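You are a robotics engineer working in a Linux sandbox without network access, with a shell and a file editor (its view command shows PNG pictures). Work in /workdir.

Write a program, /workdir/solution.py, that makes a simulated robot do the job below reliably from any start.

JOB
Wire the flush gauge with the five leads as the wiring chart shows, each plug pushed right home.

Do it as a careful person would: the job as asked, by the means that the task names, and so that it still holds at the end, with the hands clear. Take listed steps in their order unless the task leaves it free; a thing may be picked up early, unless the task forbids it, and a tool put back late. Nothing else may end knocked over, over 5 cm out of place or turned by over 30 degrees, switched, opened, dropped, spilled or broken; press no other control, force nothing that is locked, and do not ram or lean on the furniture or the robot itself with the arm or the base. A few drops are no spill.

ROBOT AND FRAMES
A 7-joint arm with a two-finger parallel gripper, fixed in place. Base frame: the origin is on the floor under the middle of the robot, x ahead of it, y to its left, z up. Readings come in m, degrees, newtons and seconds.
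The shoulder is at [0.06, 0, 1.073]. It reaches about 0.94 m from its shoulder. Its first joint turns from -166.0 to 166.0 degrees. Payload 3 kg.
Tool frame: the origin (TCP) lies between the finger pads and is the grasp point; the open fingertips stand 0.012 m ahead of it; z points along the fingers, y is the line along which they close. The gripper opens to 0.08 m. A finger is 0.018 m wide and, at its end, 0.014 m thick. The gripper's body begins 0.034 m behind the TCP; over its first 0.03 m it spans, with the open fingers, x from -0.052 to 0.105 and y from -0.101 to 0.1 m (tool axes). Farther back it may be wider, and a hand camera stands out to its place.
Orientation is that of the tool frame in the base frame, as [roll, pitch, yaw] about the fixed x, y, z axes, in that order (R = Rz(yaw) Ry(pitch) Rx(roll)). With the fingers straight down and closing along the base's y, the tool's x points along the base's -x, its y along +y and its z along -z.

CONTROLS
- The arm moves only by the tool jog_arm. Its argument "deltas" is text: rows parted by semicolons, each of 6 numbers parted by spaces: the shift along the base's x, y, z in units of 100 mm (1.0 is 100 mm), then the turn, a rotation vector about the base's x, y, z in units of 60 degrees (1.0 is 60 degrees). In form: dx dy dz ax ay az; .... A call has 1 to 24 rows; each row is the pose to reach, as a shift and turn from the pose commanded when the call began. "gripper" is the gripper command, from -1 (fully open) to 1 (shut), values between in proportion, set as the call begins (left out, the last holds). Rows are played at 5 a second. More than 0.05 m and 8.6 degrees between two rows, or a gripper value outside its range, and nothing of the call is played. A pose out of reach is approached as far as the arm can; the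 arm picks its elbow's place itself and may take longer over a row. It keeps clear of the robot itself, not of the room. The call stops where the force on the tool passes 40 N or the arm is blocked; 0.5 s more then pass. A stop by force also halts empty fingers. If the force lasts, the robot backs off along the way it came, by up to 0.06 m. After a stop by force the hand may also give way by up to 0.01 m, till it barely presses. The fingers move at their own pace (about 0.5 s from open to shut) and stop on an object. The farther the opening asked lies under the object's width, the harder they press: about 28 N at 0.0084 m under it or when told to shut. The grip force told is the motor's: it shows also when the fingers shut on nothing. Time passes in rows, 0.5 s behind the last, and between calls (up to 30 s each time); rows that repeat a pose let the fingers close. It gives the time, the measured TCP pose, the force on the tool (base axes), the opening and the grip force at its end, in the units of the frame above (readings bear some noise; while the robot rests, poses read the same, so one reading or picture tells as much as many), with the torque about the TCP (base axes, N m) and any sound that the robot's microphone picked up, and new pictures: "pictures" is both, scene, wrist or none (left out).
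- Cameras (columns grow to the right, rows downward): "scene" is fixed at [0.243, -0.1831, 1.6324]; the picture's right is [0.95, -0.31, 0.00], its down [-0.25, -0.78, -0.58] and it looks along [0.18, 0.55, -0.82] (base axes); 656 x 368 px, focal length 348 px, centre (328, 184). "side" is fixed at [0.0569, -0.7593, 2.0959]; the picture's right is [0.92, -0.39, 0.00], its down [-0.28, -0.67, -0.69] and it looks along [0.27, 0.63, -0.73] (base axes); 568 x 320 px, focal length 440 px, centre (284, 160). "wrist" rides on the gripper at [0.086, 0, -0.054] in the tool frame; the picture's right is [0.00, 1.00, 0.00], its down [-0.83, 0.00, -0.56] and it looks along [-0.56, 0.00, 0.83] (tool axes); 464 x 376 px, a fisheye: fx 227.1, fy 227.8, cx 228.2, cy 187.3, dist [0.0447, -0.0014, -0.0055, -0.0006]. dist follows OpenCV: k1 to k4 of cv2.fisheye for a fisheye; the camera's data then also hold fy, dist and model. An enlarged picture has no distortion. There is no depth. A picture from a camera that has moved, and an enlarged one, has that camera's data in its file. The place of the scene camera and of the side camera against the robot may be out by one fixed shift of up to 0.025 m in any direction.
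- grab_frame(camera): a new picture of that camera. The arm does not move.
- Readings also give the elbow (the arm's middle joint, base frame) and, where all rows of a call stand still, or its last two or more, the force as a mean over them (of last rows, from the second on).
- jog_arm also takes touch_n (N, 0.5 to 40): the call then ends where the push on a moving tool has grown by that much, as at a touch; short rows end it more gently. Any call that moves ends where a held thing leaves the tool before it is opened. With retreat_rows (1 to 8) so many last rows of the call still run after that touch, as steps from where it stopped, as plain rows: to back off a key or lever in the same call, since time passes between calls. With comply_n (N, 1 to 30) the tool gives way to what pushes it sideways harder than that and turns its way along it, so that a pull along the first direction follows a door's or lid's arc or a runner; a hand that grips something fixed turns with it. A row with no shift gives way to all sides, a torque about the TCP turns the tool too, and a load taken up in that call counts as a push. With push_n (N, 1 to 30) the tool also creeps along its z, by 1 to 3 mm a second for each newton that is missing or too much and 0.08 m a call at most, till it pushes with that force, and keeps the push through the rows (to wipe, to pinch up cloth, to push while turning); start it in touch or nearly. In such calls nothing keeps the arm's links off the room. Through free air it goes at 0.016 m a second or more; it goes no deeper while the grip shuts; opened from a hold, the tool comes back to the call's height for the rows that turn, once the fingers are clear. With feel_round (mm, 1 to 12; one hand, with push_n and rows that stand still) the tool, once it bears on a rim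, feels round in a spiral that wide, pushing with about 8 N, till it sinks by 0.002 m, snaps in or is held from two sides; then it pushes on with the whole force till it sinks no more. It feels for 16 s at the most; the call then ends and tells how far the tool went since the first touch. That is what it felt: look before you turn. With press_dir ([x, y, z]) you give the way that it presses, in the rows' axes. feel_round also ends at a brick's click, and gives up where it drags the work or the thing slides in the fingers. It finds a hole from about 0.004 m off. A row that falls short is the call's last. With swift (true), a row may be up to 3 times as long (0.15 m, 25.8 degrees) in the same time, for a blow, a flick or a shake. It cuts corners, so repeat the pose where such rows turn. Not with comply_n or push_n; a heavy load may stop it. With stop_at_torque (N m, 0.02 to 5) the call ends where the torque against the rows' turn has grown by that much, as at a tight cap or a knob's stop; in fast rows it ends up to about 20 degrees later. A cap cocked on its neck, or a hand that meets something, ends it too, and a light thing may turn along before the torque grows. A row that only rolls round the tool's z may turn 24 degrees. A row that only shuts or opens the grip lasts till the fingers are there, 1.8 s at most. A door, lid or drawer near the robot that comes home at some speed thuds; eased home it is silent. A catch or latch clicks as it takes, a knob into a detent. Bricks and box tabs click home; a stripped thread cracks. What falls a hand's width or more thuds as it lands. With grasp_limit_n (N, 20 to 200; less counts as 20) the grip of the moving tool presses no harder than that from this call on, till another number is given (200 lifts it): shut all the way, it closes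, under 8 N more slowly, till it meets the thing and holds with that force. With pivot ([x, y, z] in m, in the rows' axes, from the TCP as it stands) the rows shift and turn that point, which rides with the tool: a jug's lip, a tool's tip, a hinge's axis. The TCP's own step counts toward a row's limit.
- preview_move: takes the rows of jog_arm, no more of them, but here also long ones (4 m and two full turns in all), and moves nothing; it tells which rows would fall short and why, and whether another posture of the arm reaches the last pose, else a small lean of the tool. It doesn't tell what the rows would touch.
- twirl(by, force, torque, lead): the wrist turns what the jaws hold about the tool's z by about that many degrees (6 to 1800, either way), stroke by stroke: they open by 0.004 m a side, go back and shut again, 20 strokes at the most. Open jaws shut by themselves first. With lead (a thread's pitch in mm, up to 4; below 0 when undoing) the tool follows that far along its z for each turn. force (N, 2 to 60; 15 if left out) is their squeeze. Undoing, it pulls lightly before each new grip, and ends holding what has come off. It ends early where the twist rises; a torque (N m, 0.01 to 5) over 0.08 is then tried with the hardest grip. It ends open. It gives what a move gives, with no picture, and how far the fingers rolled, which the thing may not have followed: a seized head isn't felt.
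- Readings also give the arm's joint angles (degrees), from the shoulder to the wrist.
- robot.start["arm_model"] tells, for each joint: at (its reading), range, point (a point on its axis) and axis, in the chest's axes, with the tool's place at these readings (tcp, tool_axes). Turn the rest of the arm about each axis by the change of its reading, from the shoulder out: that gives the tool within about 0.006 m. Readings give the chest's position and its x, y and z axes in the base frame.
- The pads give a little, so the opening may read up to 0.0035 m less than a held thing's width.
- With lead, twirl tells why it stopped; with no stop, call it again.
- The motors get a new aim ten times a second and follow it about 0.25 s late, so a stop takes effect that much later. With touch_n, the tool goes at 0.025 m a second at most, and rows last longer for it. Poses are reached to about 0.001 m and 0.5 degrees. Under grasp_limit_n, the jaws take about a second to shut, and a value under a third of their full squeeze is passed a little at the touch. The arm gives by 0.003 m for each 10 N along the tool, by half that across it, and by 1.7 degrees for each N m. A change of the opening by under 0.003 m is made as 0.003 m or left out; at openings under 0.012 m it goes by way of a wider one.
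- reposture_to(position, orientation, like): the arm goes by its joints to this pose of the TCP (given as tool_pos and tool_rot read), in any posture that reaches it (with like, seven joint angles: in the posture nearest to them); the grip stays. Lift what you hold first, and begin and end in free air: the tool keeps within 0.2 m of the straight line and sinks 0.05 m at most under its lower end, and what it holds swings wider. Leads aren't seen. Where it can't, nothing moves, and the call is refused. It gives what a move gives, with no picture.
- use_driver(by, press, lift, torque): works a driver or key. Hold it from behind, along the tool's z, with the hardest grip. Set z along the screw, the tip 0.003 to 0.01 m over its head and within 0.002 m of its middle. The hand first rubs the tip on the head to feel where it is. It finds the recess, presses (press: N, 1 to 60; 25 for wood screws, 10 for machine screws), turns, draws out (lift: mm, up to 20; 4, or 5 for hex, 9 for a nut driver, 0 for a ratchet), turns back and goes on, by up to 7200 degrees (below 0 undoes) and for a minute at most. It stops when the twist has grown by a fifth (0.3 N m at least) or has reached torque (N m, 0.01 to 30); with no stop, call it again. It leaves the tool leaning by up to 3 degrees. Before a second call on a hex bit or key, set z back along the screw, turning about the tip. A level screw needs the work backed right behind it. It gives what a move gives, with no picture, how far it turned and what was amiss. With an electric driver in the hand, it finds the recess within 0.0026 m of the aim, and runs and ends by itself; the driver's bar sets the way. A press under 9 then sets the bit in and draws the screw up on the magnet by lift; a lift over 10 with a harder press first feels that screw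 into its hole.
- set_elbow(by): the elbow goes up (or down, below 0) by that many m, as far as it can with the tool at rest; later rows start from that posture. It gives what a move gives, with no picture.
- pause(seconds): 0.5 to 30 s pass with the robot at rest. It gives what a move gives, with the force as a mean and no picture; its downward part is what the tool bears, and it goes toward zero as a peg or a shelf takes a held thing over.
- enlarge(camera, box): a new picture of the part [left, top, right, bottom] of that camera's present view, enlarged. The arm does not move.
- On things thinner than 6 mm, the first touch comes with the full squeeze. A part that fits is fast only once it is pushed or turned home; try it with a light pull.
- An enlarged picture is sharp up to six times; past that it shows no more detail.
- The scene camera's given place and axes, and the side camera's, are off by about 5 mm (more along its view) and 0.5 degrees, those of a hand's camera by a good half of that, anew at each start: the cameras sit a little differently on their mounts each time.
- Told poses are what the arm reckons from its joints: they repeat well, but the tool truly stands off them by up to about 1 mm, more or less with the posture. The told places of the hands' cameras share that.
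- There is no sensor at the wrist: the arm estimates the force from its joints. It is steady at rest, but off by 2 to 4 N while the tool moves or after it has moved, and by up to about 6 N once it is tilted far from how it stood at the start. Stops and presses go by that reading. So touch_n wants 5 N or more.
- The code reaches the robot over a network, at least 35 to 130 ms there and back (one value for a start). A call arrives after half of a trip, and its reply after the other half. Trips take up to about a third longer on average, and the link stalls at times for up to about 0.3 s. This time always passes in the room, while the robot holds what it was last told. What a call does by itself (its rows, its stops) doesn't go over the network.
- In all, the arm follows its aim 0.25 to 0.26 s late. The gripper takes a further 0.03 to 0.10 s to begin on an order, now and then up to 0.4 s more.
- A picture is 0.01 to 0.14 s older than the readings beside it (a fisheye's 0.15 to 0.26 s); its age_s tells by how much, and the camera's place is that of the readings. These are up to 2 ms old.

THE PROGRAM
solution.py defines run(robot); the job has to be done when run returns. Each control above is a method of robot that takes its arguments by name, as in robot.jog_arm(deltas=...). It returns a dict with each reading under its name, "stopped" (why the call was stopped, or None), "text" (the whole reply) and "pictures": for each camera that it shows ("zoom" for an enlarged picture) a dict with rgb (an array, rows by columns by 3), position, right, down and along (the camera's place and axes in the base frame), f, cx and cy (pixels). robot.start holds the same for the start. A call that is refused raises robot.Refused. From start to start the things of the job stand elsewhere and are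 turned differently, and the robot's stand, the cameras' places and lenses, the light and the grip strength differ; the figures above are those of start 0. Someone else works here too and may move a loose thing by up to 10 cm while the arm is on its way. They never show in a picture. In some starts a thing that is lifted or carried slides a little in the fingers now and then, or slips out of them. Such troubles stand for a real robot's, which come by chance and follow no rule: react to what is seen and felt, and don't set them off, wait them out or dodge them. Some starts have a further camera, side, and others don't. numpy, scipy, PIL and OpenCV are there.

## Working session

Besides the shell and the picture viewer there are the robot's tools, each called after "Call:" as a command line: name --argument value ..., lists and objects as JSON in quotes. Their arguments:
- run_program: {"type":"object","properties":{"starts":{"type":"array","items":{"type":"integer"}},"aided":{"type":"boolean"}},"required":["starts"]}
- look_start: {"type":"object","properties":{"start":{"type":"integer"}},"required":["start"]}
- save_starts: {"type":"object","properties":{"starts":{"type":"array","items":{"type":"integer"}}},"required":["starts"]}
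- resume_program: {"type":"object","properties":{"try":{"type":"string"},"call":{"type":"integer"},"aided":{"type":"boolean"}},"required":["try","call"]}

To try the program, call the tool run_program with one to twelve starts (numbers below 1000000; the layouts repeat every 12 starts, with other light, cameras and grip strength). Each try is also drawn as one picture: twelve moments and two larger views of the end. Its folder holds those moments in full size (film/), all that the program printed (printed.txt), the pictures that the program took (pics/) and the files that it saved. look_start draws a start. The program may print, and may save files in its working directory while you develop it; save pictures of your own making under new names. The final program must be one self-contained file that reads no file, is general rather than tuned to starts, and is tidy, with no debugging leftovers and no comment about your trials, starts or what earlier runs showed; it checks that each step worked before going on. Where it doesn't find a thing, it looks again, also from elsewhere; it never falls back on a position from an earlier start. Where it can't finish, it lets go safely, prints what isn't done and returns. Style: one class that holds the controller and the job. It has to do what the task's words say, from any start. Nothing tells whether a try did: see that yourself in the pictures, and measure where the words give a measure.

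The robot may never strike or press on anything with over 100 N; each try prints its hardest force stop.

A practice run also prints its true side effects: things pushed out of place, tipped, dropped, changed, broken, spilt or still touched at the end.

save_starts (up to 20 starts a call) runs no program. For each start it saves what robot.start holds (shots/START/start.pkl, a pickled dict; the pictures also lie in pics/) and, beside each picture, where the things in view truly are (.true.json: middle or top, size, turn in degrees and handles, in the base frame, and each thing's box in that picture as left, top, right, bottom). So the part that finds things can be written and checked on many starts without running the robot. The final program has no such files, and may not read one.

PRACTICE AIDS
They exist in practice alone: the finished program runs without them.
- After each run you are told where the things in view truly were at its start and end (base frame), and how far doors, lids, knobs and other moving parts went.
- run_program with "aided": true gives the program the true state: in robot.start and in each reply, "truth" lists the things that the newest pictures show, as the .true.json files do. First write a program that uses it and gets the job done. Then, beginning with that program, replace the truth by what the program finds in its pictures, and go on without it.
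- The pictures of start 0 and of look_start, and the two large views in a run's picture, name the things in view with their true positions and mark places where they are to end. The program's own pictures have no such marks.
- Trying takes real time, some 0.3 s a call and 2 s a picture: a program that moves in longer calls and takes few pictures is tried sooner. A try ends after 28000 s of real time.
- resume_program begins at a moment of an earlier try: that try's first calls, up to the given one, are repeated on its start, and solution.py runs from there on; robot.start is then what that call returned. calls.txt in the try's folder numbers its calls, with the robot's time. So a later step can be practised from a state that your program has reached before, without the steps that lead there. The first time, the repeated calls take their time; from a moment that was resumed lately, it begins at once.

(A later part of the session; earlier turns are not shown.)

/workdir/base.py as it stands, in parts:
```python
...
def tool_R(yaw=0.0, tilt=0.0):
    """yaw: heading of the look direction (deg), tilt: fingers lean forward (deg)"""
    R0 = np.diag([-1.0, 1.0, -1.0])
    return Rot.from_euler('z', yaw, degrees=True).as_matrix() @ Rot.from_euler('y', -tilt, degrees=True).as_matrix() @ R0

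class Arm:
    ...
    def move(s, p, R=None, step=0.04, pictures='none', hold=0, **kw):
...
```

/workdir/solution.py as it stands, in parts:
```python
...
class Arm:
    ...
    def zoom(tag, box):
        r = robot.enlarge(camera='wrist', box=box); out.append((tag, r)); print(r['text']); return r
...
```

View /workdir/runs/002_start0/film.png

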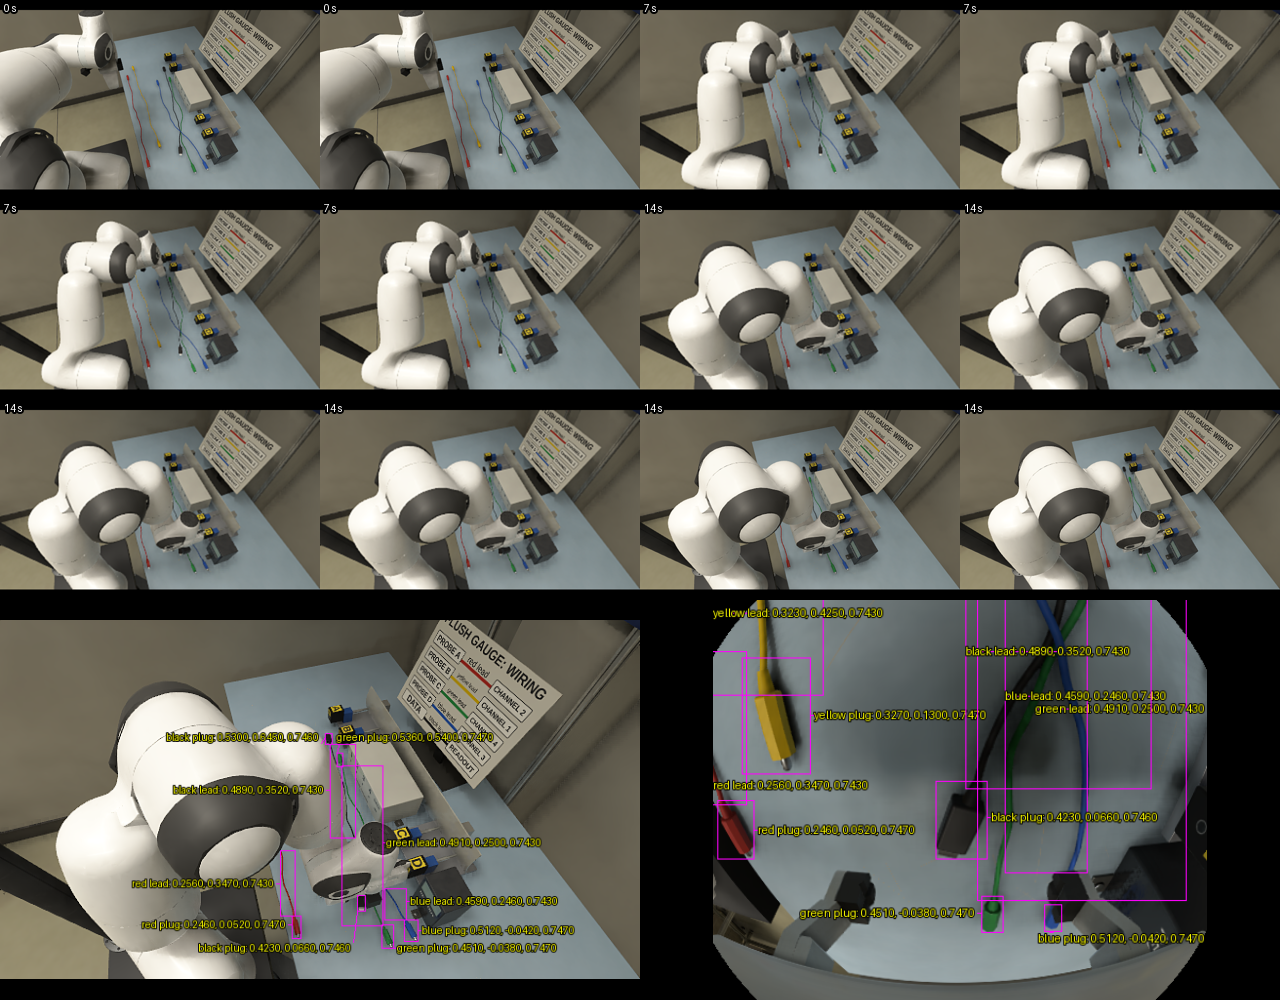

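```bash
cd /workdir; cat > grid.py <<'E'
import sys, cv2, numpy as np
def grid(ims, cols, out=None, scale=1.0, labels=None):
    ims=[cv2.imread(i) if isinstance(i,str) else i for i in ims]
    if scale!=1: ims=[cv2.resize(i,None,fx=scale,fy=scale,interpolation=cv2.INTER_CUBIC) for i in ims]
    H=max(i.shape[0] for i in ims); W=max(i.shape[1] for i in ims)
    ims=[cv2.copyMakeBorder(i if i.ndim==3 else cv2.cvtColor(i,cv2.COLOR_GRAY2BGR),0,H-i.shape[0]+2,0,W-i.shape[1]+2,0) for i in ims]
    if labels:
        for i,l in zip(ims,labels): cv2.putText(i,str(l),(3,14),0,0.5,(255,0,255),1)
    while len(ims)%cols: ims.append(np.zeros_like(ims[0]))
    g=np.vstack([np.hstack(ims[r:r+cols]) for r in range(0,len(ims),cols)])
    if out: cv2.imwrite(out,g)
    return g
if __name__=='__main__':
    import os
    grid(sys.argv[4:],int(sys.argv[2]),sys.argv[1],float(sys.argv[3]),[os.path.basename(f)[:-4] for f in sys.argv[4:]])
E
cd runs/002_start0/pics; python3 /workdir/grid.py /workdir/v/a.png 3 1.2 002_wrist.png 005_wrist.png 009_wrist.png 012_wrist.png 016_wrist.png;  python3 /workdir/grid.py /workdir/v/b.png 3 1.2 *zoom.png
```

```text
(no output)
```

View /workdir/v/a.png

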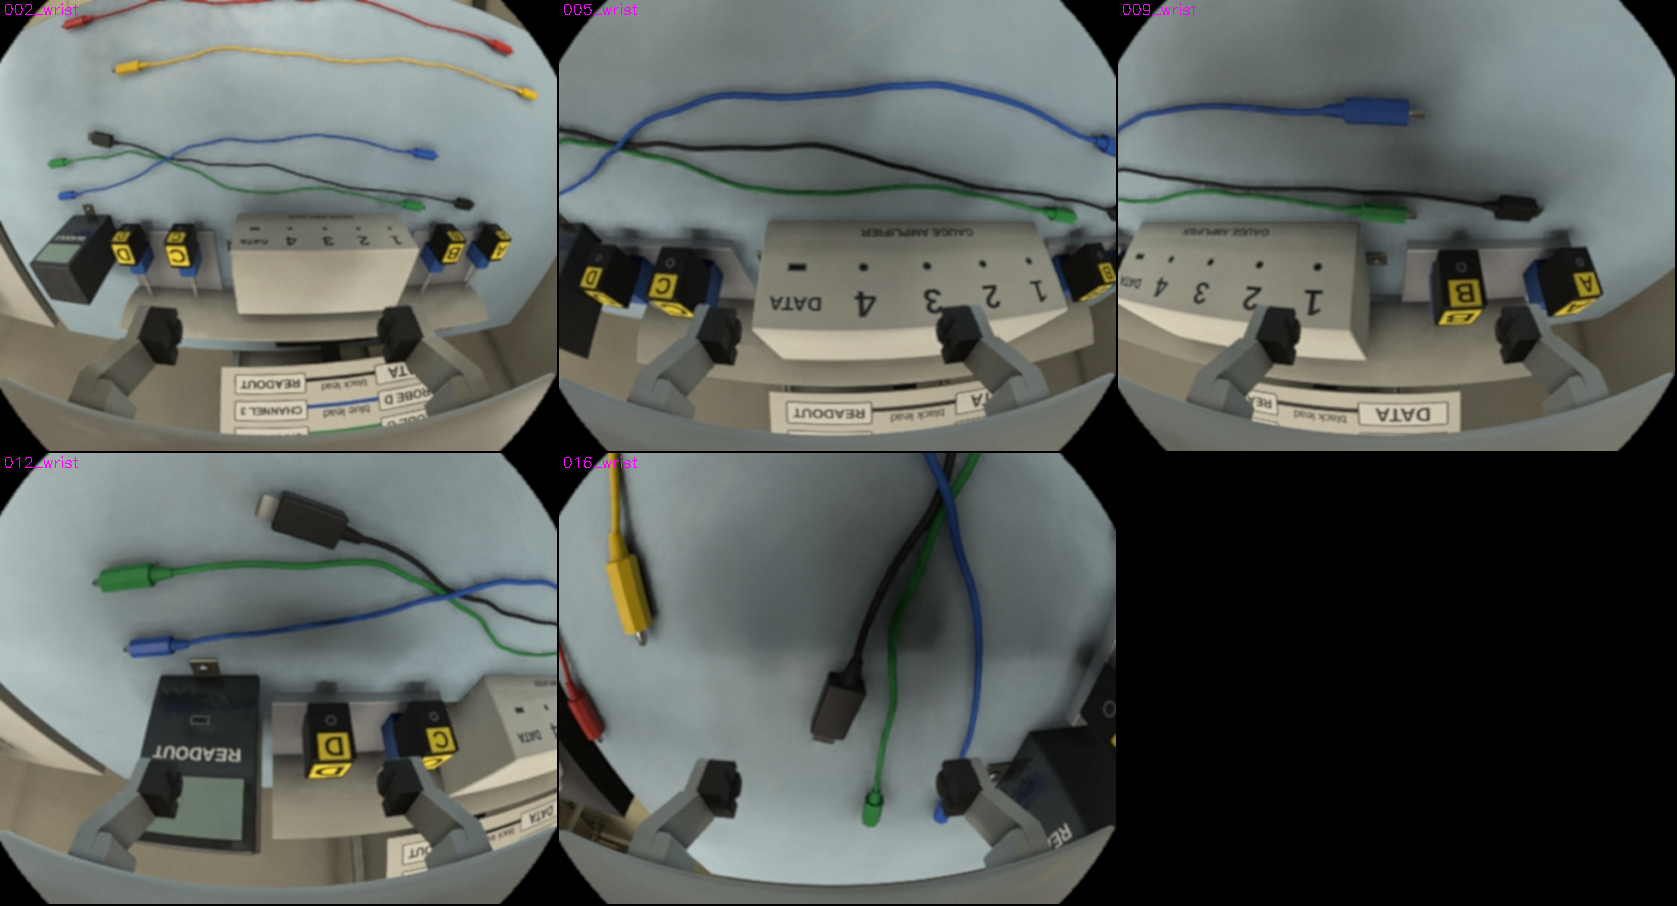

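View /workdir/v/b.png

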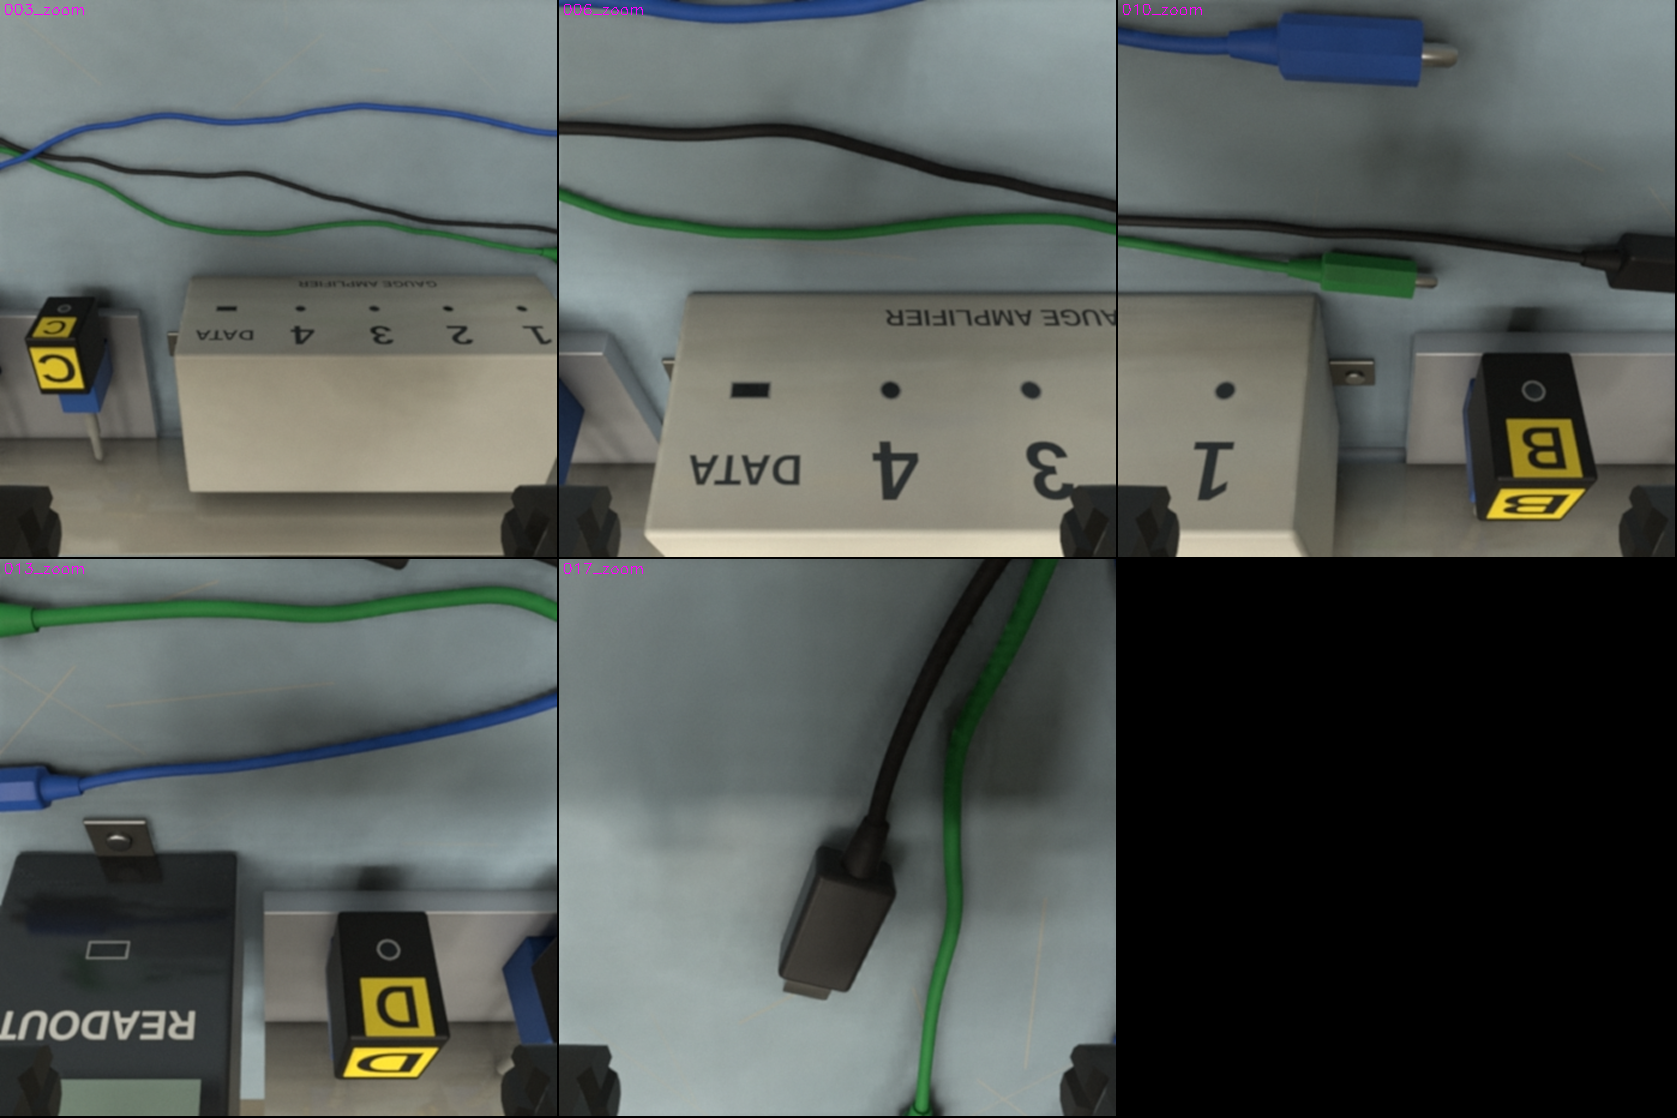

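```bash
cd /workdir; cat > cam.py <<'E'
import numpy as np, cv2, json, pickle
class Cam:
    def __init__(s, p):
        s.rgb = p.get('rgb'); s.o = np.array(p['position'], float)
        A = np.array([p['right'], p['down'], p['along']], float)
        u, _, vt = np.linalg.svd(A); s.A = u @ vt
        s.fx = p['f']; s.fy = p.get('fy', p['f']); s.cx = p['cx']; s.cy = p['cy']
        s.k = np.array(p['dist'], float) if p.get('model') == 'fisheye' else None
    def project(s, P):
        q = (np.asarray(P, float) - s.o) @ s.A.T
        if s.k is None:
            x = q[..., 0] / q[..., 2]; y = q[..., 1] / q[..., 2]
        else:
            r = np.hypot(q[..., 0], q[..., 1]) + 1e-12; t = np.arctan2(r, q[..., 2]); t2 = t * t
            d = t * (1 + t2 * (s.k[0] + t2 * (s.k[1] + t2 * (s.k[2] + t2 * s.k[3])))) / r
            x = q[..., 0] * d; y = q[..., 1] * d
        return np.stack([x * s.fx + s.cx, y * s.fy + s.cy], -1)
    def ray(s, uv):
        uv = np.asarray(uv, float); x = (uv[..., 0] - s.cx) / s.fx; y = (uv[..., 1] - s.cy) / s.fy
        if s.k is None: d = np.stack([x, y, np.ones_like(x)], -1)
        else:
            r = np.hypot(x, y) + 1e-12; t = r.copy()
            for _ in range(12):
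                t2 = t * t; t = r / (1 + t2 * (s.k[0] + t2 * (s.k[1] + t2 * (s.k[2] + t2 * s.k[3]))))
            d = np.stack([x / r * np.sin(t), y / r * np.sin(t), np.cos(t)], -1)
        d = d @ s.A
        return d / np.linalg.norm(d, axis=-1, keepdims=True)
    def on_plane(s, uv, p0, n):
        d = s.ray(uv); t = ((np.asarray(p0) - s.o) @ n) / (d @ n)
        return s.o + d * np.asarray(t)[..., None]
def load(path):
    p = json.load(open(path + '.json')); p['rgb'] = cv2.imread(path + '.png')[:, :, ::-1].copy(); return Cam(p)
def tri(obs):
    A = np.zeros((3, 3)); b = np.zeros(3)
    for c, uv in obs:
        d = c.ray(uv); M = np.eye(3) - np.outer(d, d); A += M; b += M @ c.o
    P = np.linalg.solve(A, b)
    return P, [float(np.linalg.norm(c.project(P) - uv)) for c, uv in obs]
def rect(c, o, u, v, w, h, res):
    g = np.meshgrid(np.arange(w), np.arange(h)); P = np.asarray(o) + g[0][..., None] * np.asarray(u) * res + g[1][..., None] * np.asarray(v) * res
    uv = c.project(P).astype(np.float32) - 0.5
    return cv2.remap(c.rgb, uv[..., 0], uv[..., 1], cv2.INTER_LINEAR)
E
python3 - <<'E'
from cam import *
np.set_printoptions(precision=4,suppress=True)
d='runs/002_start0/pics/'
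z={k:load(d+f'{k:03d}_zoom') for k in (3,6,10,13)}
w={k:load(d+f'{k:03d}_wrist') for k in (2,5,9,12)}
print(z[3].rgb.shape)
def Z(k,x,y):
    i=[3,6,10,13].index(k); return z[k],np.array([(x-(i%3)*559)/1.2,(y-(i//3)*559)/1.2])
def W(k,x,y):
    i=[2,5,9,12].index(k); return w[k],np.array([(x-(i%3)*559)/1.2,(y-(i//3)*453)/1.2])
print('DATA',tri([Z(3,226.5,308.5),Z(6,750.5,390),W(9,1140,256.5)]))
print('4',tri([Z(3,300.5,308.5),Z(6,890.5,390),W(9,1171,259)]))
print('3',tri([Z(3,374.5,308.5),Z(6,1030.5,390),W(9,1210.5,262)]))
print('2',tri([Z(3,448,308.5),W(5,982.5,264),W(9,1259.5,265)]))
print('1',tri([Z(3,522,308.5),Z(10,1225,390),W(5,1029,261)]))
print('C',tri([Z(3,64.5,308),W(12,434,716)]))
print('B',tri([Z(10,1533.5,391),W(2,447,227)]))
print('D',tri([Z(13,388.5,949),W(2,127,228)]))
print('boxfront top corner', tri([Z(3,178,354),Z(6,647,532)]))
print('boxfront bot corner', tri([Z(3,190,278),Z(6,688,294)]))
for n,o in [('R',Z(13,108,950)),('A',W(9,1579,262)),('Rtop',W(12,258,852)),('Rtop',W(12,135,848)),('Rbot',Z(13,237,853)),('Btop',Z(10,1540,481)),('Bbot',Z(10,1530,354)),('Bl',Z(10,1477,480)),('Br',Z(10,1596,480))]:
    print(n,[o[0].on_plane(o[1],[x,0,0],np.array([1,0,0])) for x in (0.57,0.58,0.59)])
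E
```

```text
(464, 464, 3)
DATA (array([0.5546, 0.2932, 0.7882]), [1.2379229540662204, 1.41990059857538, 0.40161844175521544])
4 (array([0.5542, 0.3433, 0.7884]), [1.4396247509832234, 1.3584525923537376, 0.632470002772781])
3 (array([0.5541, 0.3934, 0.7884]), [1.38927935878058, 1.5315236446905376, 0.6344997781805721])
2 (array([0.5541, 0.4433, 0.7884]), [1.1125954457083675, 0.6792450394318785, 0.5119218367789812])
1 (array([0.5538, 0.4934, 0.7884]), [1.2659717388296192, 1.3321259521473348, 0.7599469486108823])
C (array([0.5552, 0.1842, 0.7878]), [0.7676227522980436, 0.6098660241199452])
B (array([0.5551, 0.6023, 0.7862]), [4.610721009034499, 0.9625779136229481])
D (array([0.5554, 0.0936, 0.7878]), [0.8689318602612665, 0.20060520868191498])
boxfront top corner (array([0.5553, 0.2659, 0.8364]), [1.720251837750957, 3.432864517747459])
boxfront bot corner (array([0.5616, 0.2627, 0.7396]), [0.5672683076368878, 1.0392112923177332])
R [array([ 0.57  , -0.0117,  0.7805]), array([ 0.58  , -0.0148,  0.7754]), array([ 0.59  , -0.0179,  0.7704])]
A [array([0.57  , 0.7274, 0.7797]), array([0.58  , 0.7363, 0.7746]), array([0.59  , 0.7451, 0.7695])]
Rtop [array([0.57  , 0.0391, 0.8816]), array([0.58  , 0.0386, 0.8816]), array([0.59  , 0.038 , 0.8817])]
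Rtop [array([ 0.57  , -0.0503,  0.8878]), array([ 0.58  , -0.0554,  0.8881]), array([ 0.59  , -0.0604,  0.8884])]
Rbot [array([0.57  , 0.037 , 0.7337]), array([0.58  , 0.0364, 0.7263]), array([0.59  , 0.0357, 0.7189])]
Btop [array([0.57  , 0.6047, 0.8153]), array([0.58  , 0.6075, 0.8119]), array([0.59  , 0.6102, 0.8086])]
Bbot [array([0.57  , 0.6089, 0.7635]), array([0.58  , 0.6118, 0.7576]), array([0.59  , 0.6147, 0.7517])]
Bl [array([0.57  , 0.5826, 0.8149]), array([0.58  , 0.5842, 0.8116]), array([0.59  , 0.5858, 0.8083])]
Br [array([0.57  , 0.6245, 0.8149]), array([0.58  , 0.6283, 0.8115]), array([0.59  , 0.632 , 0.8082])]
```

```bash
cd /workdir; cat base.py cam.py > solution.py; cat >> solution.py <<'E'

def run(robot):
    a = Arm(robot)
    sc = Cam(robot.start['pictures']['scene'])
    def shots(p):
        r = robot.grab_frame(camera='scene')
        uv = sc.project(p)
        box = [int(uv[0]-90), int(uv[1]-70), int(uv[0]+90), int(uv[1]+70)]
        r = robot.enlarge(camera='scene', box=box); print(r['text'])
    p = sc.o + sc.A[2]*0.55 + sc.A[0]*0.22
    d = (p - sc.o); d /= np.linalg.norm(d)
    z = sc.A[0] - d*(d@sc.A[0]); z /= np.linalg.norm(z)
    for y in (d, -d):
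        R = np.c_[np.cross(y, z), y, z]
        try:
            r = robot.reposture_to(position=list(p), orientation=list(Rot.from_matrix(R).as_euler('xyz', degrees=True)))
            print(r['text'])
            shots(p - z*0.04)
        except robot.Refused as e: print('refused', e)
    for x in (d, -d):
        R = np.c_[x, np.cross(z, x), z]
        try:
            r = robot.reposture_to(position=list(p), orientation=list(Rot.from_matrix(R).as_euler('xyz', degrees=True)))
            print(r['text'])
            shots(p - z*0.04)
        except robot.Refused as e: print('refused', e)
E
```

```text
(no output)
```

Call:
run_program --starts '[0]'

```text
start 0: the program ran to its end; ended at 16 s after 12 calls; force stops 0; side effects: none; picture: runs/003_start0/film.png
truly, at the start (base frame, m): red lead middle [0.256, 0.347, 0.743]; red plug middle [0.265, 0.643, 0.747], turned -2.0 degrees; red plug middle [0.246, 0.052, 0.747], turned 178.0 degrees; yellow lead middle [0.323, 0.425, 0.743]; yellow plug middle [0.321, 0.721, 0.747], turned 1.0 degrees; yellow plug middle [0.327, 0.13, 0.747], turned -180.0 degrees; green lead middle [0.491, 0.25, 0.743]; green plug middle [0.536, 0.54, 0.747], turned -9.0 degrees; green plug middle [0.451, -0.038, 0.747], turned -179.0 degrees; blue lead middle [0.459, 0.246, 0.743]; blue plug middle [0.448, 0.538, 0.747], turned -3.0 degrees; blue plug middle [0.512, -0.042, 0.747], turned -176.0 degrees; black lead middle [0.489, 0.352, 0.743]; black plug middle [0.53, 0.645, 0.746], turned -7.0 degrees; black plug middle [0.423, 0.066, 0.746], turned 162.0 degrees
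truly, at the end (base frame, m): red lead middle [0.256, 0.347, 0.743]; red plug middle [0.265, 0.643, 0.747], turned -2.0 degrees; red plug middle [0.246, 0.052, 0.747], turned 178.0 degrees; yellow lead middle [0.323, 0.425, 0.743]; yellow plug middle [0.321, 0.721, 0.747], turned 1.0 degrees; yellow plug middle [0.327, 0.13, 0.747], turned -180.0 degrees; green lead middle [0.491, 0.25, 0.743]; green plug middle [0.451, -0.038, 0.747], turned -179.0 degrees; blue lead middle [0.459, 0.246, 0.743]; blue plug middle [0.512, -0.042, 0.747], turned -176.0 degrees; black lead middle [0.489, 0.352, 0.743]; black plug middle [0.53, 0.645, 0.746], turned -7.0 degrees; black plug middle [0.423, 0.066, 0.746], turned 162.0 degrees
clock: 3.8
tool_pos: [0.5495, 0.0501, 1.1824]
tool_rot: [-68.4, 35.1, -108.1]
wrist_force: [2.2, 2.0, -1.6]
torque: [0.06, 0.1, -0.24]
gripper_width: 0.0799
gripper_force: 0.1
joint angles: [9.1, -20.8, 13.5, 154.3, -126.2, 75.4, 93.4]
elbow: [0.02, 0.0131, 1.397]
chest position: [-0.0002, -0.0001, 1.0731]
chest axes: [[1.0, 0.0, 0.0], [0.0, 1.0, 0.0001], [0.0, -0.0001, 1.0]]
2.63 times; it has an f, cx and cy of its own
clock: 8.6
tool_pos: [0.5498, 0.0506, 1.1819]
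tool_rot: [68.2, -35.2, 72.0]
wrist_force: [1.8, 1.5, -1.8]
torque: [-0.03, 0.02, -0.17]
gripper_width: 0.0799
gripper_force: 0.0
joint angles: [-44.7, -43.5, 61.8, 150.9, -116.6, 48.4, -71.0]
elbow: [-0.0231, 0.1851, 1.329]
chest position: [-0.0002, -0.0, 1.0731]
chest axes: [[1.0, 0.0, 0.0], [0.0, 1.0, 0.0], [0.0, 0.0, 1.0]]
2.63 times; it has an f, cx and cy of its own
clock: 11.4
tool_pos: [0.5491, 0.05, 1.1825]
tool_rot: [62.3, 49.7, 37.2]
wrist_force: [3.1, 1.8, -1.8]
torque: [0.04, -0.04, -0.33]
gripper_width: 0.0799
gripper_force: 0.1
joint angles: [-57.7, -65.3, 68.7, 148.3, -114.2, 28.2, -149.7]
elbow: [-0.0221, 0.273, 1.232]
chest position: [-0.0002, -0.0, 1.0731]
chest axes: [[1.0, 0.0, 0.0], [0.0, 1.0, 0.0], [0.0, 0.0, 1.0]]
2.63 times; it has an f, cx and cy of its own
clock: 16.2
tool_pos: [0.5496, 0.05, 1.1827]
tool_rot: [-62.3, -49.7, -142.5]
wrist_force: [3.1, 0.5, -2.8]
torque: [-0.18, -0.1, -0.17]
gripper_width: 0.0799
gripper_force: 0.0
joint angles: [-37.7, -36.7, 56.1, 151.7, -118.7, 54.6, 15.3]
elbow: [-0.0181, 0.1469, 1.3542]
chest position: [-0.0002, -0.0, 1.0731]
chest axes: [[1.0, 0.0, 0.0], [0.0, 1.0, 0.0], [0.0, 0.0, 1.0]]
2.63 times; it has an f, cx and cy of its own
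```

```bash
cd /workdir; python3 - <<'E'
from cam import *
from grid import grid
from scipy.spatial.transform import Rotation as Rot
import glob
fs=sorted(glob.glob('runs/003_start0/pics/*zoom.png'))
poses=[([0.5495, 0.0501, 1.1824],[-68.4, 35.1, -108.1]),([0.5498, 0.0506, 1.1819],[68.2, -35.2, 72.0]),([0.5491, 0.05, 1.1825],[62.3, 49.7, 37.2]),([0.5496, 0.05, 1.1827],[-62.3, -49.7, -142.5])]
ims=[]
for i,(f,(p,r)) in enumerate(zip(fs,poses)):
    c=load(f[:-4]); R=Rot.from_euler('xyz',r,degrees=True).as_matrix()
    u=R[:,0] if i<2 else R[:,1]; v=R[:,2]
    res=0.0004
    im=rect(c,np.array(p)-u*0.14-v*0.18,u,v,700,550,res)[:,:,::-1].copy()
    im=np.clip(255*(im/255.)**0.7,0,255).astype(np.uint8)
    for k in range(-14,15,2):
        cv2.line(im,(int((k+14)*25),0),(int((k+14)*25),8),(0,0,255)); cv2.putText(im,str(k*10),(int((k+14)*25)-8,20),0,0.35,(0,0,255))
        for j in range(-18,4,2): cv2.circle(im,((k+14)*25,(j+18)*25),1,(0,255,0),-1)
    for j in range(-18,4,2): cv2.putText(im,str(j*10),(0,(j+18)*25+4),0,0.35,(0,0,255))
    ims.append(im)
grid(ims,2,'v/a.png')
E
```

```text
(no output)
```

View /workdir/v/a.png

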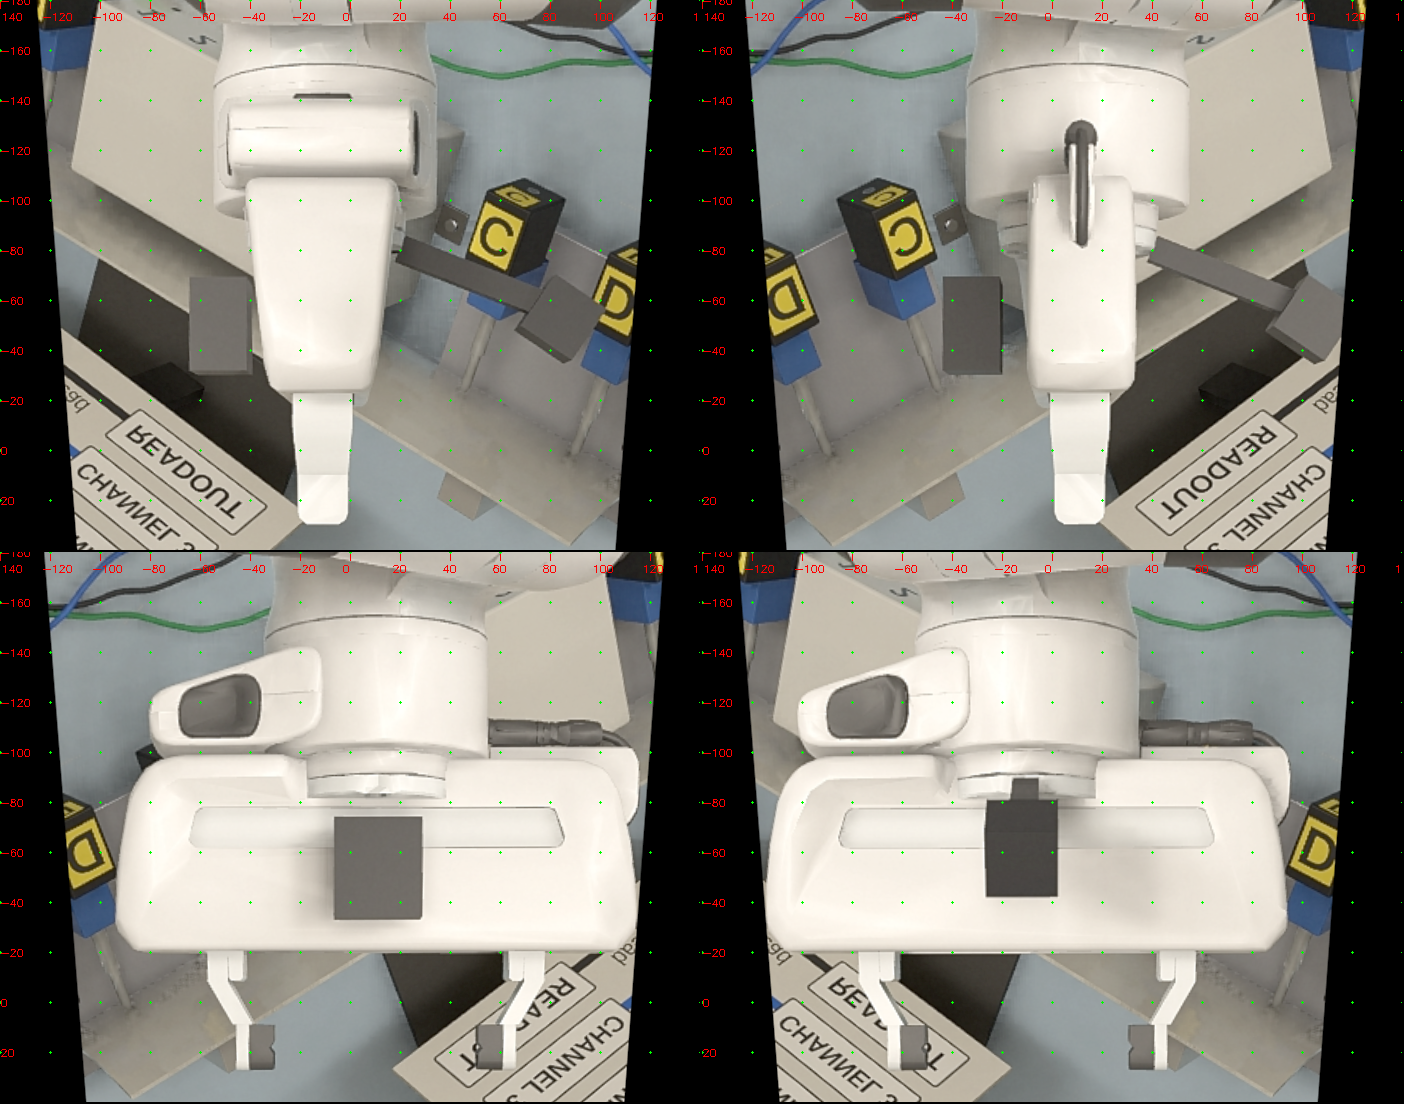

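```bash
cd /workdir; cat base.py cam.py > solution.py; cat >> solution.py <<'E'

def hd(h): return np.array([np.cos(np.radians(h)), np.sin(np.radians(h)), 0])
def run(robot):
    a = Arm(robot)
    th = 20
    def grip(v, n=3):
        r = robot.jog_arm(deltas='; '.join(['0 0 0 0 0 0']*n), gripper=v, pictures='none'); print(r['text']); return r
    def zoom(box):
        return robot.enlarge(camera='wrist', box=box)
    a.move([0.37, 0.2, 0.90], tool_R(0, 0), gripper=0.2)
    a.move([0.37, 0.2, 0.765], tool_R(0, 0), hold=2)
    r = a.move([0.37, 0.2, 0.735], step=0.002, touch_n=5); print(r['text'])
    print(robot.pause(seconds=1)['text'])
    a.move([0.37, 0.2, 0.80], tool_R(0, th), hold=2)
    a.move([0.37, 0.2, 0.765], hold=2)
    r = a.move([0.37, 0.2, 0.735], step=0.002, touch_n=5); print(r['text'])
    print(robot.pause(seconds=1)['text'])
    a.move([0.37, 0.2, 0.80], tool_R(0, 30), hold=2)
    a.move([0.37, 0.2, 0.765], hold=2)
    r = a.move([0.37, 0.2, 0.735], step=0.002, touch_n=5); print(r['text'])
    print(robot.pause(seconds=1)['text'])
    a.move([0.37, 0.2, 0.82], tool_R(0, th), hold=2)
    c = np.array([0.327, 0.13, 0.747]); h = -90
    g = c - hd(h)*0.003; g[2] = 0.7555
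    a.move(g + [0, 0, 0.05], tool_R(h, th), hold=2, pictures='wrist')
    a.move(g, hold=2, step=0.01, pictures='wrist')
    zoom([178, 190, 278, 290])
    grip(1, 5)
    robot.grab_frame(camera='wrist'); zoom([178, 190, 278, 290])
    a.move(g + [0, 0, 0.06], hold=2, step=0.01, pictures='both')
    zoom([178, 190, 278, 290])
    s = np.array([0.5538, 0.4934, 0.7884])
    a.move([0.46, 0.4934, 0.83], tool_R(0, th), step=0.03, hold=2, pictures='both')
    zoom([178, 190, 278, 290])
    a.move(s + [-0.045, 0, 0.0085], hold=2, pictures='both')
    zoom([178, 190, 278, 290])
    r = a.move(s + [-0.015, 0, 0.0085], step=0.002, touch_n=6, pictures='both'); print(r['text'])
    zoom([178, 190, 278, 290])
E
```

```text
(no output)
```

Call:
run_program --starts '[0]' --aided true

```text
start 0: the program ran to its end; ended at 41 s after 27 calls; force stops 0; side effects: none; picture: runs/004_start0/film.png
truly, at the start (base frame, m): red lead middle [0.256, 0.347, 0.743]; red plug middle [0.265, 0.643, 0.747], turned -2.0 degrees; red plug middle [0.246, 0.052, 0.747], turned 178.0 degrees; yellow lead middle [0.323, 0.425, 0.743]; yellow plug middle [0.321, 0.721, 0.747], turned 1.0 degrees; yellow plug middle [0.327, 0.13, 0.747], turned -180.0 degrees; green lead middle [0.491, 0.25, 0.743]; green plug middle [0.536, 0.54, 0.747], turned -9.0 degrees; green plug middle [0.451, -0.038, 0.747], turned -179.0 degrees; blue lead middle [0.459, 0.246, 0.743]; blue plug middle [0.448, 0.538, 0.747], turned -3.0 degrees; blue plug middle [0.512, -0.042, 0.747], turned -176.0 degrees; black lead middle [0.489, 0.352, 0.743]; black plug middle [0.53, 0.645, 0.746], turned -7.0 degrees; black plug middle [0.423, 0.066, 0.746], turned 162.0 degrees
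truly, at the end (base frame, m): red lead middle [0.256, 0.347, 0.743]; red plug middle [0.265, 0.643, 0.747], turned -2.0 degrees; red plug middle [0.246, 0.052, 0.747], turned 178.0 degrees; yellow lead middle [0.323, 0.425, 0.743]; yellow plug middle [0.321, 0.721, 0.747], turned 1.0 degrees; yellow plug middle [0.327, 0.13, 0.747], turned -180.0 degrees; green lead middle [0.491, 0.25, 0.743]; green plug middle [0.536, 0.54, 0.747], turned -9.0 degrees; green plug middle [0.451, -0.038, 0.747], turned -179.0 degrees; blue lead middle [0.459, 0.246, 0.743]; blue plug middle [0.448, 0.538, 0.747], turned -3.0 degrees; blue plug middle [0.512, -0.042, 0.747], turned -176.0 degrees; black lead middle [0.489, 0.352, 0.743]; black plug middle [0.53, 0.645, 0.746], turned -7.0 degrees; black plug middle [0.423, 0.066, 0.746], turned 162.0 degrees; wiring chart middle [0.861, 0.437, 0.946], turned -86.0 degrees
 a turn about the tool's z of: [70.0, -270.0]
chest position: [-0.0002, -0.0001, 1.0731]
chest axes: [[1.0, 0.0, 0.0], [0.0, 1.0, 0.0001], [0.0, -0.0001, 1.0]]
clock: 19.9
tool_pos: [0.3703, 0.2009, 0.7669]
tool_rot: [-179.7, 29.7, 179.6]
wrist_force: [0.8, 0.8, 0.3]
mean force: [0.81, 0.79, 0.45]
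torque: [-0.14, 0.13, -0.09]
gripper_width: 0.0325
gripper_force: 0.1
joint angles: [90.7, 38.9, -41.2, 166.0, 2.3, -32.7, 58.2]
elbow: [0.111, 0.247, 1.2799]
chest position: [-0.0002, -0.0, 1.0731]
chest axes: [[1.0, 0.0, 0.0], [0.0, 1.0, 0.0], [0.0, 0.0, 1.0]]
move t 21.6 pos [0.37, 0.2005, 0.8518] rot [-179.5, 19.6, 179.6] F [0.3, 0.3, -1.1] w 0.0325 stop None q [130.6, 13.7, -85.8, 169.9, 12.4, -4.3, 34.5]
move t 25.0 pos [0.3268, 0.1335, 0.8377] rot [-179.7, 19.7, 89.8] F [1.7, 0.9, 0.2] w 0.0325 stop None q [138.0, 38.5, -86.0, 164.4, 43.6, 38.6, 97.3]
move t 27.2 pos [0.3267, 0.1339, 0.7871] rot [-179.7, 19.7, 89.9] F [1.5, -0.1, 0.8] w 0.0325 stop None q [119.8, 35.9, -65.3, 162.0, 49.4, 28.4, 95.5]
clock: 29.1
tool_pos: [0.3266, 0.1339, 0.7871]
tool_rot: [-179.7, 19.7, 89.9]
wrist_force: [1.4, 0.0, 0.8]
mean force: [1.55, -0.06, 0.82]
torque: [-0.02, 0.07, -0.05]
gripper_width: 0.0
gripper_force: 19.3
joint angles: [119.8, 35.9, -65.3, 162.0, 49.4, 28.4, 95.5]
elbow: [0.0189, 0.222, 1.3091]
joints allow a turn about the tool's z of: [30.0, -360.0]
chest position: [-0.0002, -0.0, 1.0731]
chest axes: [[1.0, 0.0, 0.0], [0.0, 1.0, 0.0], [0.0, 0.0, 1.0]]
move t 31.4 pos [0.3266, 0.1335, 0.8468] rot [-179.7, 19.7, 89.9] F [0.6, 1.3, -1.3] w 0.0 stop None q [140.9, 38.4, -89.7, 164.8, 41.4, 39.9, 98.3]
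move t 35.1 pos [0.46, 0.4942, 0.8618] rot [-179.6, 19.8, 179.8] F [1.3, 0.4, -0.3] w 0.0 stop None q [99.3, 40.3, -46.4, 116.0, 23.6, 26.3, 42.6]
move t 36.5 pos [0.509, 0.4937, 0.8287] rot [-179.6, 19.7, 179.7] F [-0.7, 0.4, 0.3] w 0.0 stop None q [89.2, 46.5, -40.6, 108.4, 25.8, 25.3, 38.7]
move t 40.4 pos [0.5388, 0.4943, 0.8284] rot [-179.6, 19.7, 179.8] F [-0.9, 0.7, -0.4] w 0.0 stop None q [84.9, 48.5, -39.4, 103.6, 25.6, 26.9, 37.1]
clock: 40.4
tool_pos: [0.5388, 0.4943, 0.8284]
tool_rot: [-179.6, 19.7, 179.8]
wrist_force: [-0.9, 0.7, -0.4]
torque: [-0.19, 0.03, -0.07]
gripper_width: 0.0
gripper_force: 19.1
joint angles: [84.9, 48.5, -39.4, 103.6, 25.6, 26.9, 37.1]
elbow: [0.137, 0.273, 1.2341]
joints allow a turn about the tool's z of: [100.0, -290.0]
chest position: [-0.0002, -0.0, 1.0731]
chest axes: [[1.0, 0.0, 0.0], [0.0, 1.0, 0.0], [0.0, 0.0, 1.0]]
```

```bash
cd /workdir; grep -v -e chest -e elbow runs/004_start0/printed.txt | head -90
```

```text
move t 2.4 pos [0.3703, 0.1997, 0.8995] rot [180.0, 0.0, -179.9] F [0.0, 0.8, -0.7] w 0.0325 stop None q [51.4, -12.0, -20.4, 161.5, -8.2, 30.1, 38.5]
move t 4.2 pos [0.3704, 0.2001, 0.7654] rot [180.0, 0.0, -179.9] F [-0.8, 0.8, 1.2] w 0.0325 stop None q [46.6, 18.0, -7.4, 157.7, 26.4, 5.0, 13.1]
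move t 6.5 pos [0.3702, 0.2006, 0.7523] rot [180.0, 0.0, -179.9] F [0.5, 0.5, 0.3] w 0.0325 stop stopped in row 9: the force on the tool changed by as much as was asked; the commanded pose now lies on the row's line, as far along as the tool got q [43.5, 20.8, -4.0, 156.6, 28.0, 3.0, 11.8]
clock: 6.5
tool_pos: [0.3702, 0.2006, 0.7523]
tool_rot: [180.0, 0.0, -179.9]
wrist_force: [0.5, 0.5, 0.3]
torque: [-0.04, 0.13, -0.04]
gripper_width: 0.0325
gripper_force: 0.1
joint angles: [43.5, 20.8, -4.0, 156.6, 28.0, 3.0, 11.8]
joints allow a turn about the tool's z of: [140.0, -290.0]
stopped in row 9: the force on the tool changed by as much as was asked; the commanded pose now lies on the row's line, as far along as the tool got
clock: 8.1
tool_pos: [0.3698, 0.1998, 0.7521]
tool_rot: [180.0, 0.0, -179.9]
wrist_force: [0.9, 1.1, 0.8]
mean force: [0.66, 0.96, 0.8]
torque: [-0.07, 0.13, 0.01]
gripper_width: 0.0325
gripper_force: 0.1
joint angles: [43.3, 20.8, -3.8, 156.7, 28.1, 2.8, 11.6]
move t 9.7 pos [0.3703, 0.1998, 0.8001] rot [180.0, 20.1, -179.9] F [0.2, 1.1, -0.1] w 0.0325 stop None q [65.4, 17.4, -16.0, 165.4, 35.7, -18.5, 15.1]
move t 10.8 pos [0.3702, 0.1998, 0.7647] rot [180.0, 20.1, -179.9] F [0.9, 0.7, 0.4] w 0.0325 stop None q [56.1, 25.7, -8.9, 163.4, 27.2, -24.8, 22.1]
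move t 12.9 pos [0.3701, 0.2, 0.7545] rot [180.0, 20.1, -179.9] F [0.5, 0.9, 1.4] w 0.0325 stop stopped in row 7: the force on the tool changed by as much as was asked; the commanded pose now lies on the row's line, as far along as the tool got q [54.5, 28.1, -7.7, 162.6, 25.8, -26.4, 23.3]
clock: 12.9
tool_pos: [0.3701, 0.2, 0.7545]
tool_rot: [180.0, 20.1, -179.9]
wrist_force: [0.5, 0.9, 1.4]
torque: [0.01, 0.15, -0.16]
gripper_width: 0.0325
gripper_force: 0.1
joint angles: [54.5, 28.1, -7.7, 162.6, 25.8, -26.4, 23.3]
joints allow a turn about the tool's z of: [120.0, -300.0]
stopped in row 7: the force on the tool changed by as much as was asked; the commanded pose now lies on the row's line, as far along as the tool got
clock: 14.4
tool_pos: [0.3702, 0.2, 0.7545]
tool_rot: [180.0, 20.1, -179.9]
wrist_force: [0.5, 0.8, 1.0]
mean force: [0.54, 0.73, 1.04]
torque: [0.02, 0.12, -0.16]
gripper_width: 0.0325
gripper_force: 0.1
joint angles: [54.5, 28.1, -7.7, 162.6, 25.8, -26.4, 23.3]
move t 15.8 pos [0.3694, 0.1995, 0.8005] rot [179.8, 29.9, 179.7] F [0.0, 0.4, -1.2] w 0.0325 stop None q [69.0, 24.0, -15.8, 167.0, 34.5, -32.8, 22.8]
move t 16.8 pos [0.3697, 0.2003, 0.7727] rot [179.8, 29.9, 179.6] F [1.3, -0.3, 1.1] w 0.0325 stop None q [92.7, 38.6, -44.0, 166.9, -0.5, -33.0, 60.2]
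move t 18.4 pos [0.3704, 0.2009, 0.7669] rot [-179.7, 29.7, 179.6] F [0.6, 0.7, 0.5] w 0.0325 stop None q [90.7, 38.9, -41.2, 166.0, 2.4, -32.7, 58.2]
clock: 18.4
tool_pos: [0.3704, 0.2009, 0.7669]
tool_rot: [-179.7, 29.7, 179.6]
wrist_force: [0.6, 0.7, 0.5]
torque: [-0.13, 0.11, -0.08]
gripper_width: 0.0325
gripper_force: 0.1
joint angles: [90.7, 38.9, -41.2, 166.0, 2.4, -32.7, 58.2]
out of reach, approached as far as the arm can: row 5 (row 5: joint 6 at its end (1 is at the shoulder); short by 0.004 m and 0.0 degrees)
joints allow a turn about the tool's z of: [70.0, -270.0]
clock: 19.9
tool_pos: [0.3703, 0.2009, 0.7669]
tool_rot: [-179.7, 29.7, 179.6]
wrist_force: [0.8, 0.8, 0.3]
mean force: [0.81, 0.79, 0.45]
torque: [-0.14, 0.13, -0.09]
gripper_width: 0.0325
gripper_force: 0.1
joint angles: [90.7, 38.9, -41.2, 166.0, 2.3, -32.7, 58.2]
move t 21.6 pos [0.37, 0.2005, 0.8518] rot [-179.5, 19.6, 179.6] F [0.3, 0.3, -1.1] w 0.0325 stop None q [130.6, 13.7, -85.8, 169.9, 12.4, -4.3, 34.5]
move t 25.0 pos [0.3268, 0.1335, 0.8377] rot [-179.7, 19.7, 89.8] F [1.7, 0.9, 0.2] w 0.0325 stop None q [138.0, 38.5, -86.0, 164.4, 43.6, 38.6, 97.3]
move t 27.2 pos [0.3267, 0.1339, 0.7871] rot [-179.7, 19.7, 89.9] F [1.5, -0.1, 0.8] w 0.0325 stop None q [119.8, 35.9, -65.3, 162.0, 49.4, 28.4, 95.5]
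clock: 29.1
tool_pos: [0.3266, 0.1339, 0.7871]
tool_rot: [-179.7, 19.7, 89.9]
wrist_force: [1.4, 0.0, 0.8]
mean force: [1.55, -0.06, 0.82]
torque: [-0.02, 0.07, -0.05]
gripper_width: 0.0
gripper_force: 19.3
joint angles: [119.8, 35.9, -65.3, 162.0, 49.4, 28.4, 95.5]
joints allow a turn about the tool's z of: [30.0, -360.0]
move t 31.4 pos [0.3266, 0.1335, 0.8468] rot [-179.7, 19.7, 89.9] F [0.6, 1.3, -1.3] w 0.0 stop None q [140.9, 38.4, -89.7, 164.8, 41.4, 39.9, 98.3]
move t 35.1 pos [0.46, 0.4942, 0.8618] rot [-179.6, 19.8, 179.8] F [1.3, 0.4, -0.3] w 0.0 stop None q [99.3, 40.3, -46.4, 116.0, 23.6, 26.3, 42.6]
move t 36.5 pos [0.509, 0.4937, 0.8287] rot [-179.6, 19.7, 179.7] F [-0.7, 0.4, 0.3] w 0.0 stop None q [89.2, 46.5, -40.6, 108.4, 25.8, 25.3, 38.7]
move t 40.4 pos [0.5388, 0.4943, 0.8284] rot [-179.6, 19.7, 179.8] F [-0.9, 0.7, -0.4] w 0.0 stop None q [84.9, 48.5, -39.4, 103.6, 25.6, 26.9, 37.1]
clock: 40.4
tool_pos: [0.5388, 0.4943, 0.8284]
tool_rot: [-179.6, 19.7, 179.8]
wrist_force: [-0.9, 0.7, -0.4]
torque: [-0.19, 0.03, -0.07]
gripper_width: 0.0
gripper_force: 19.1
```

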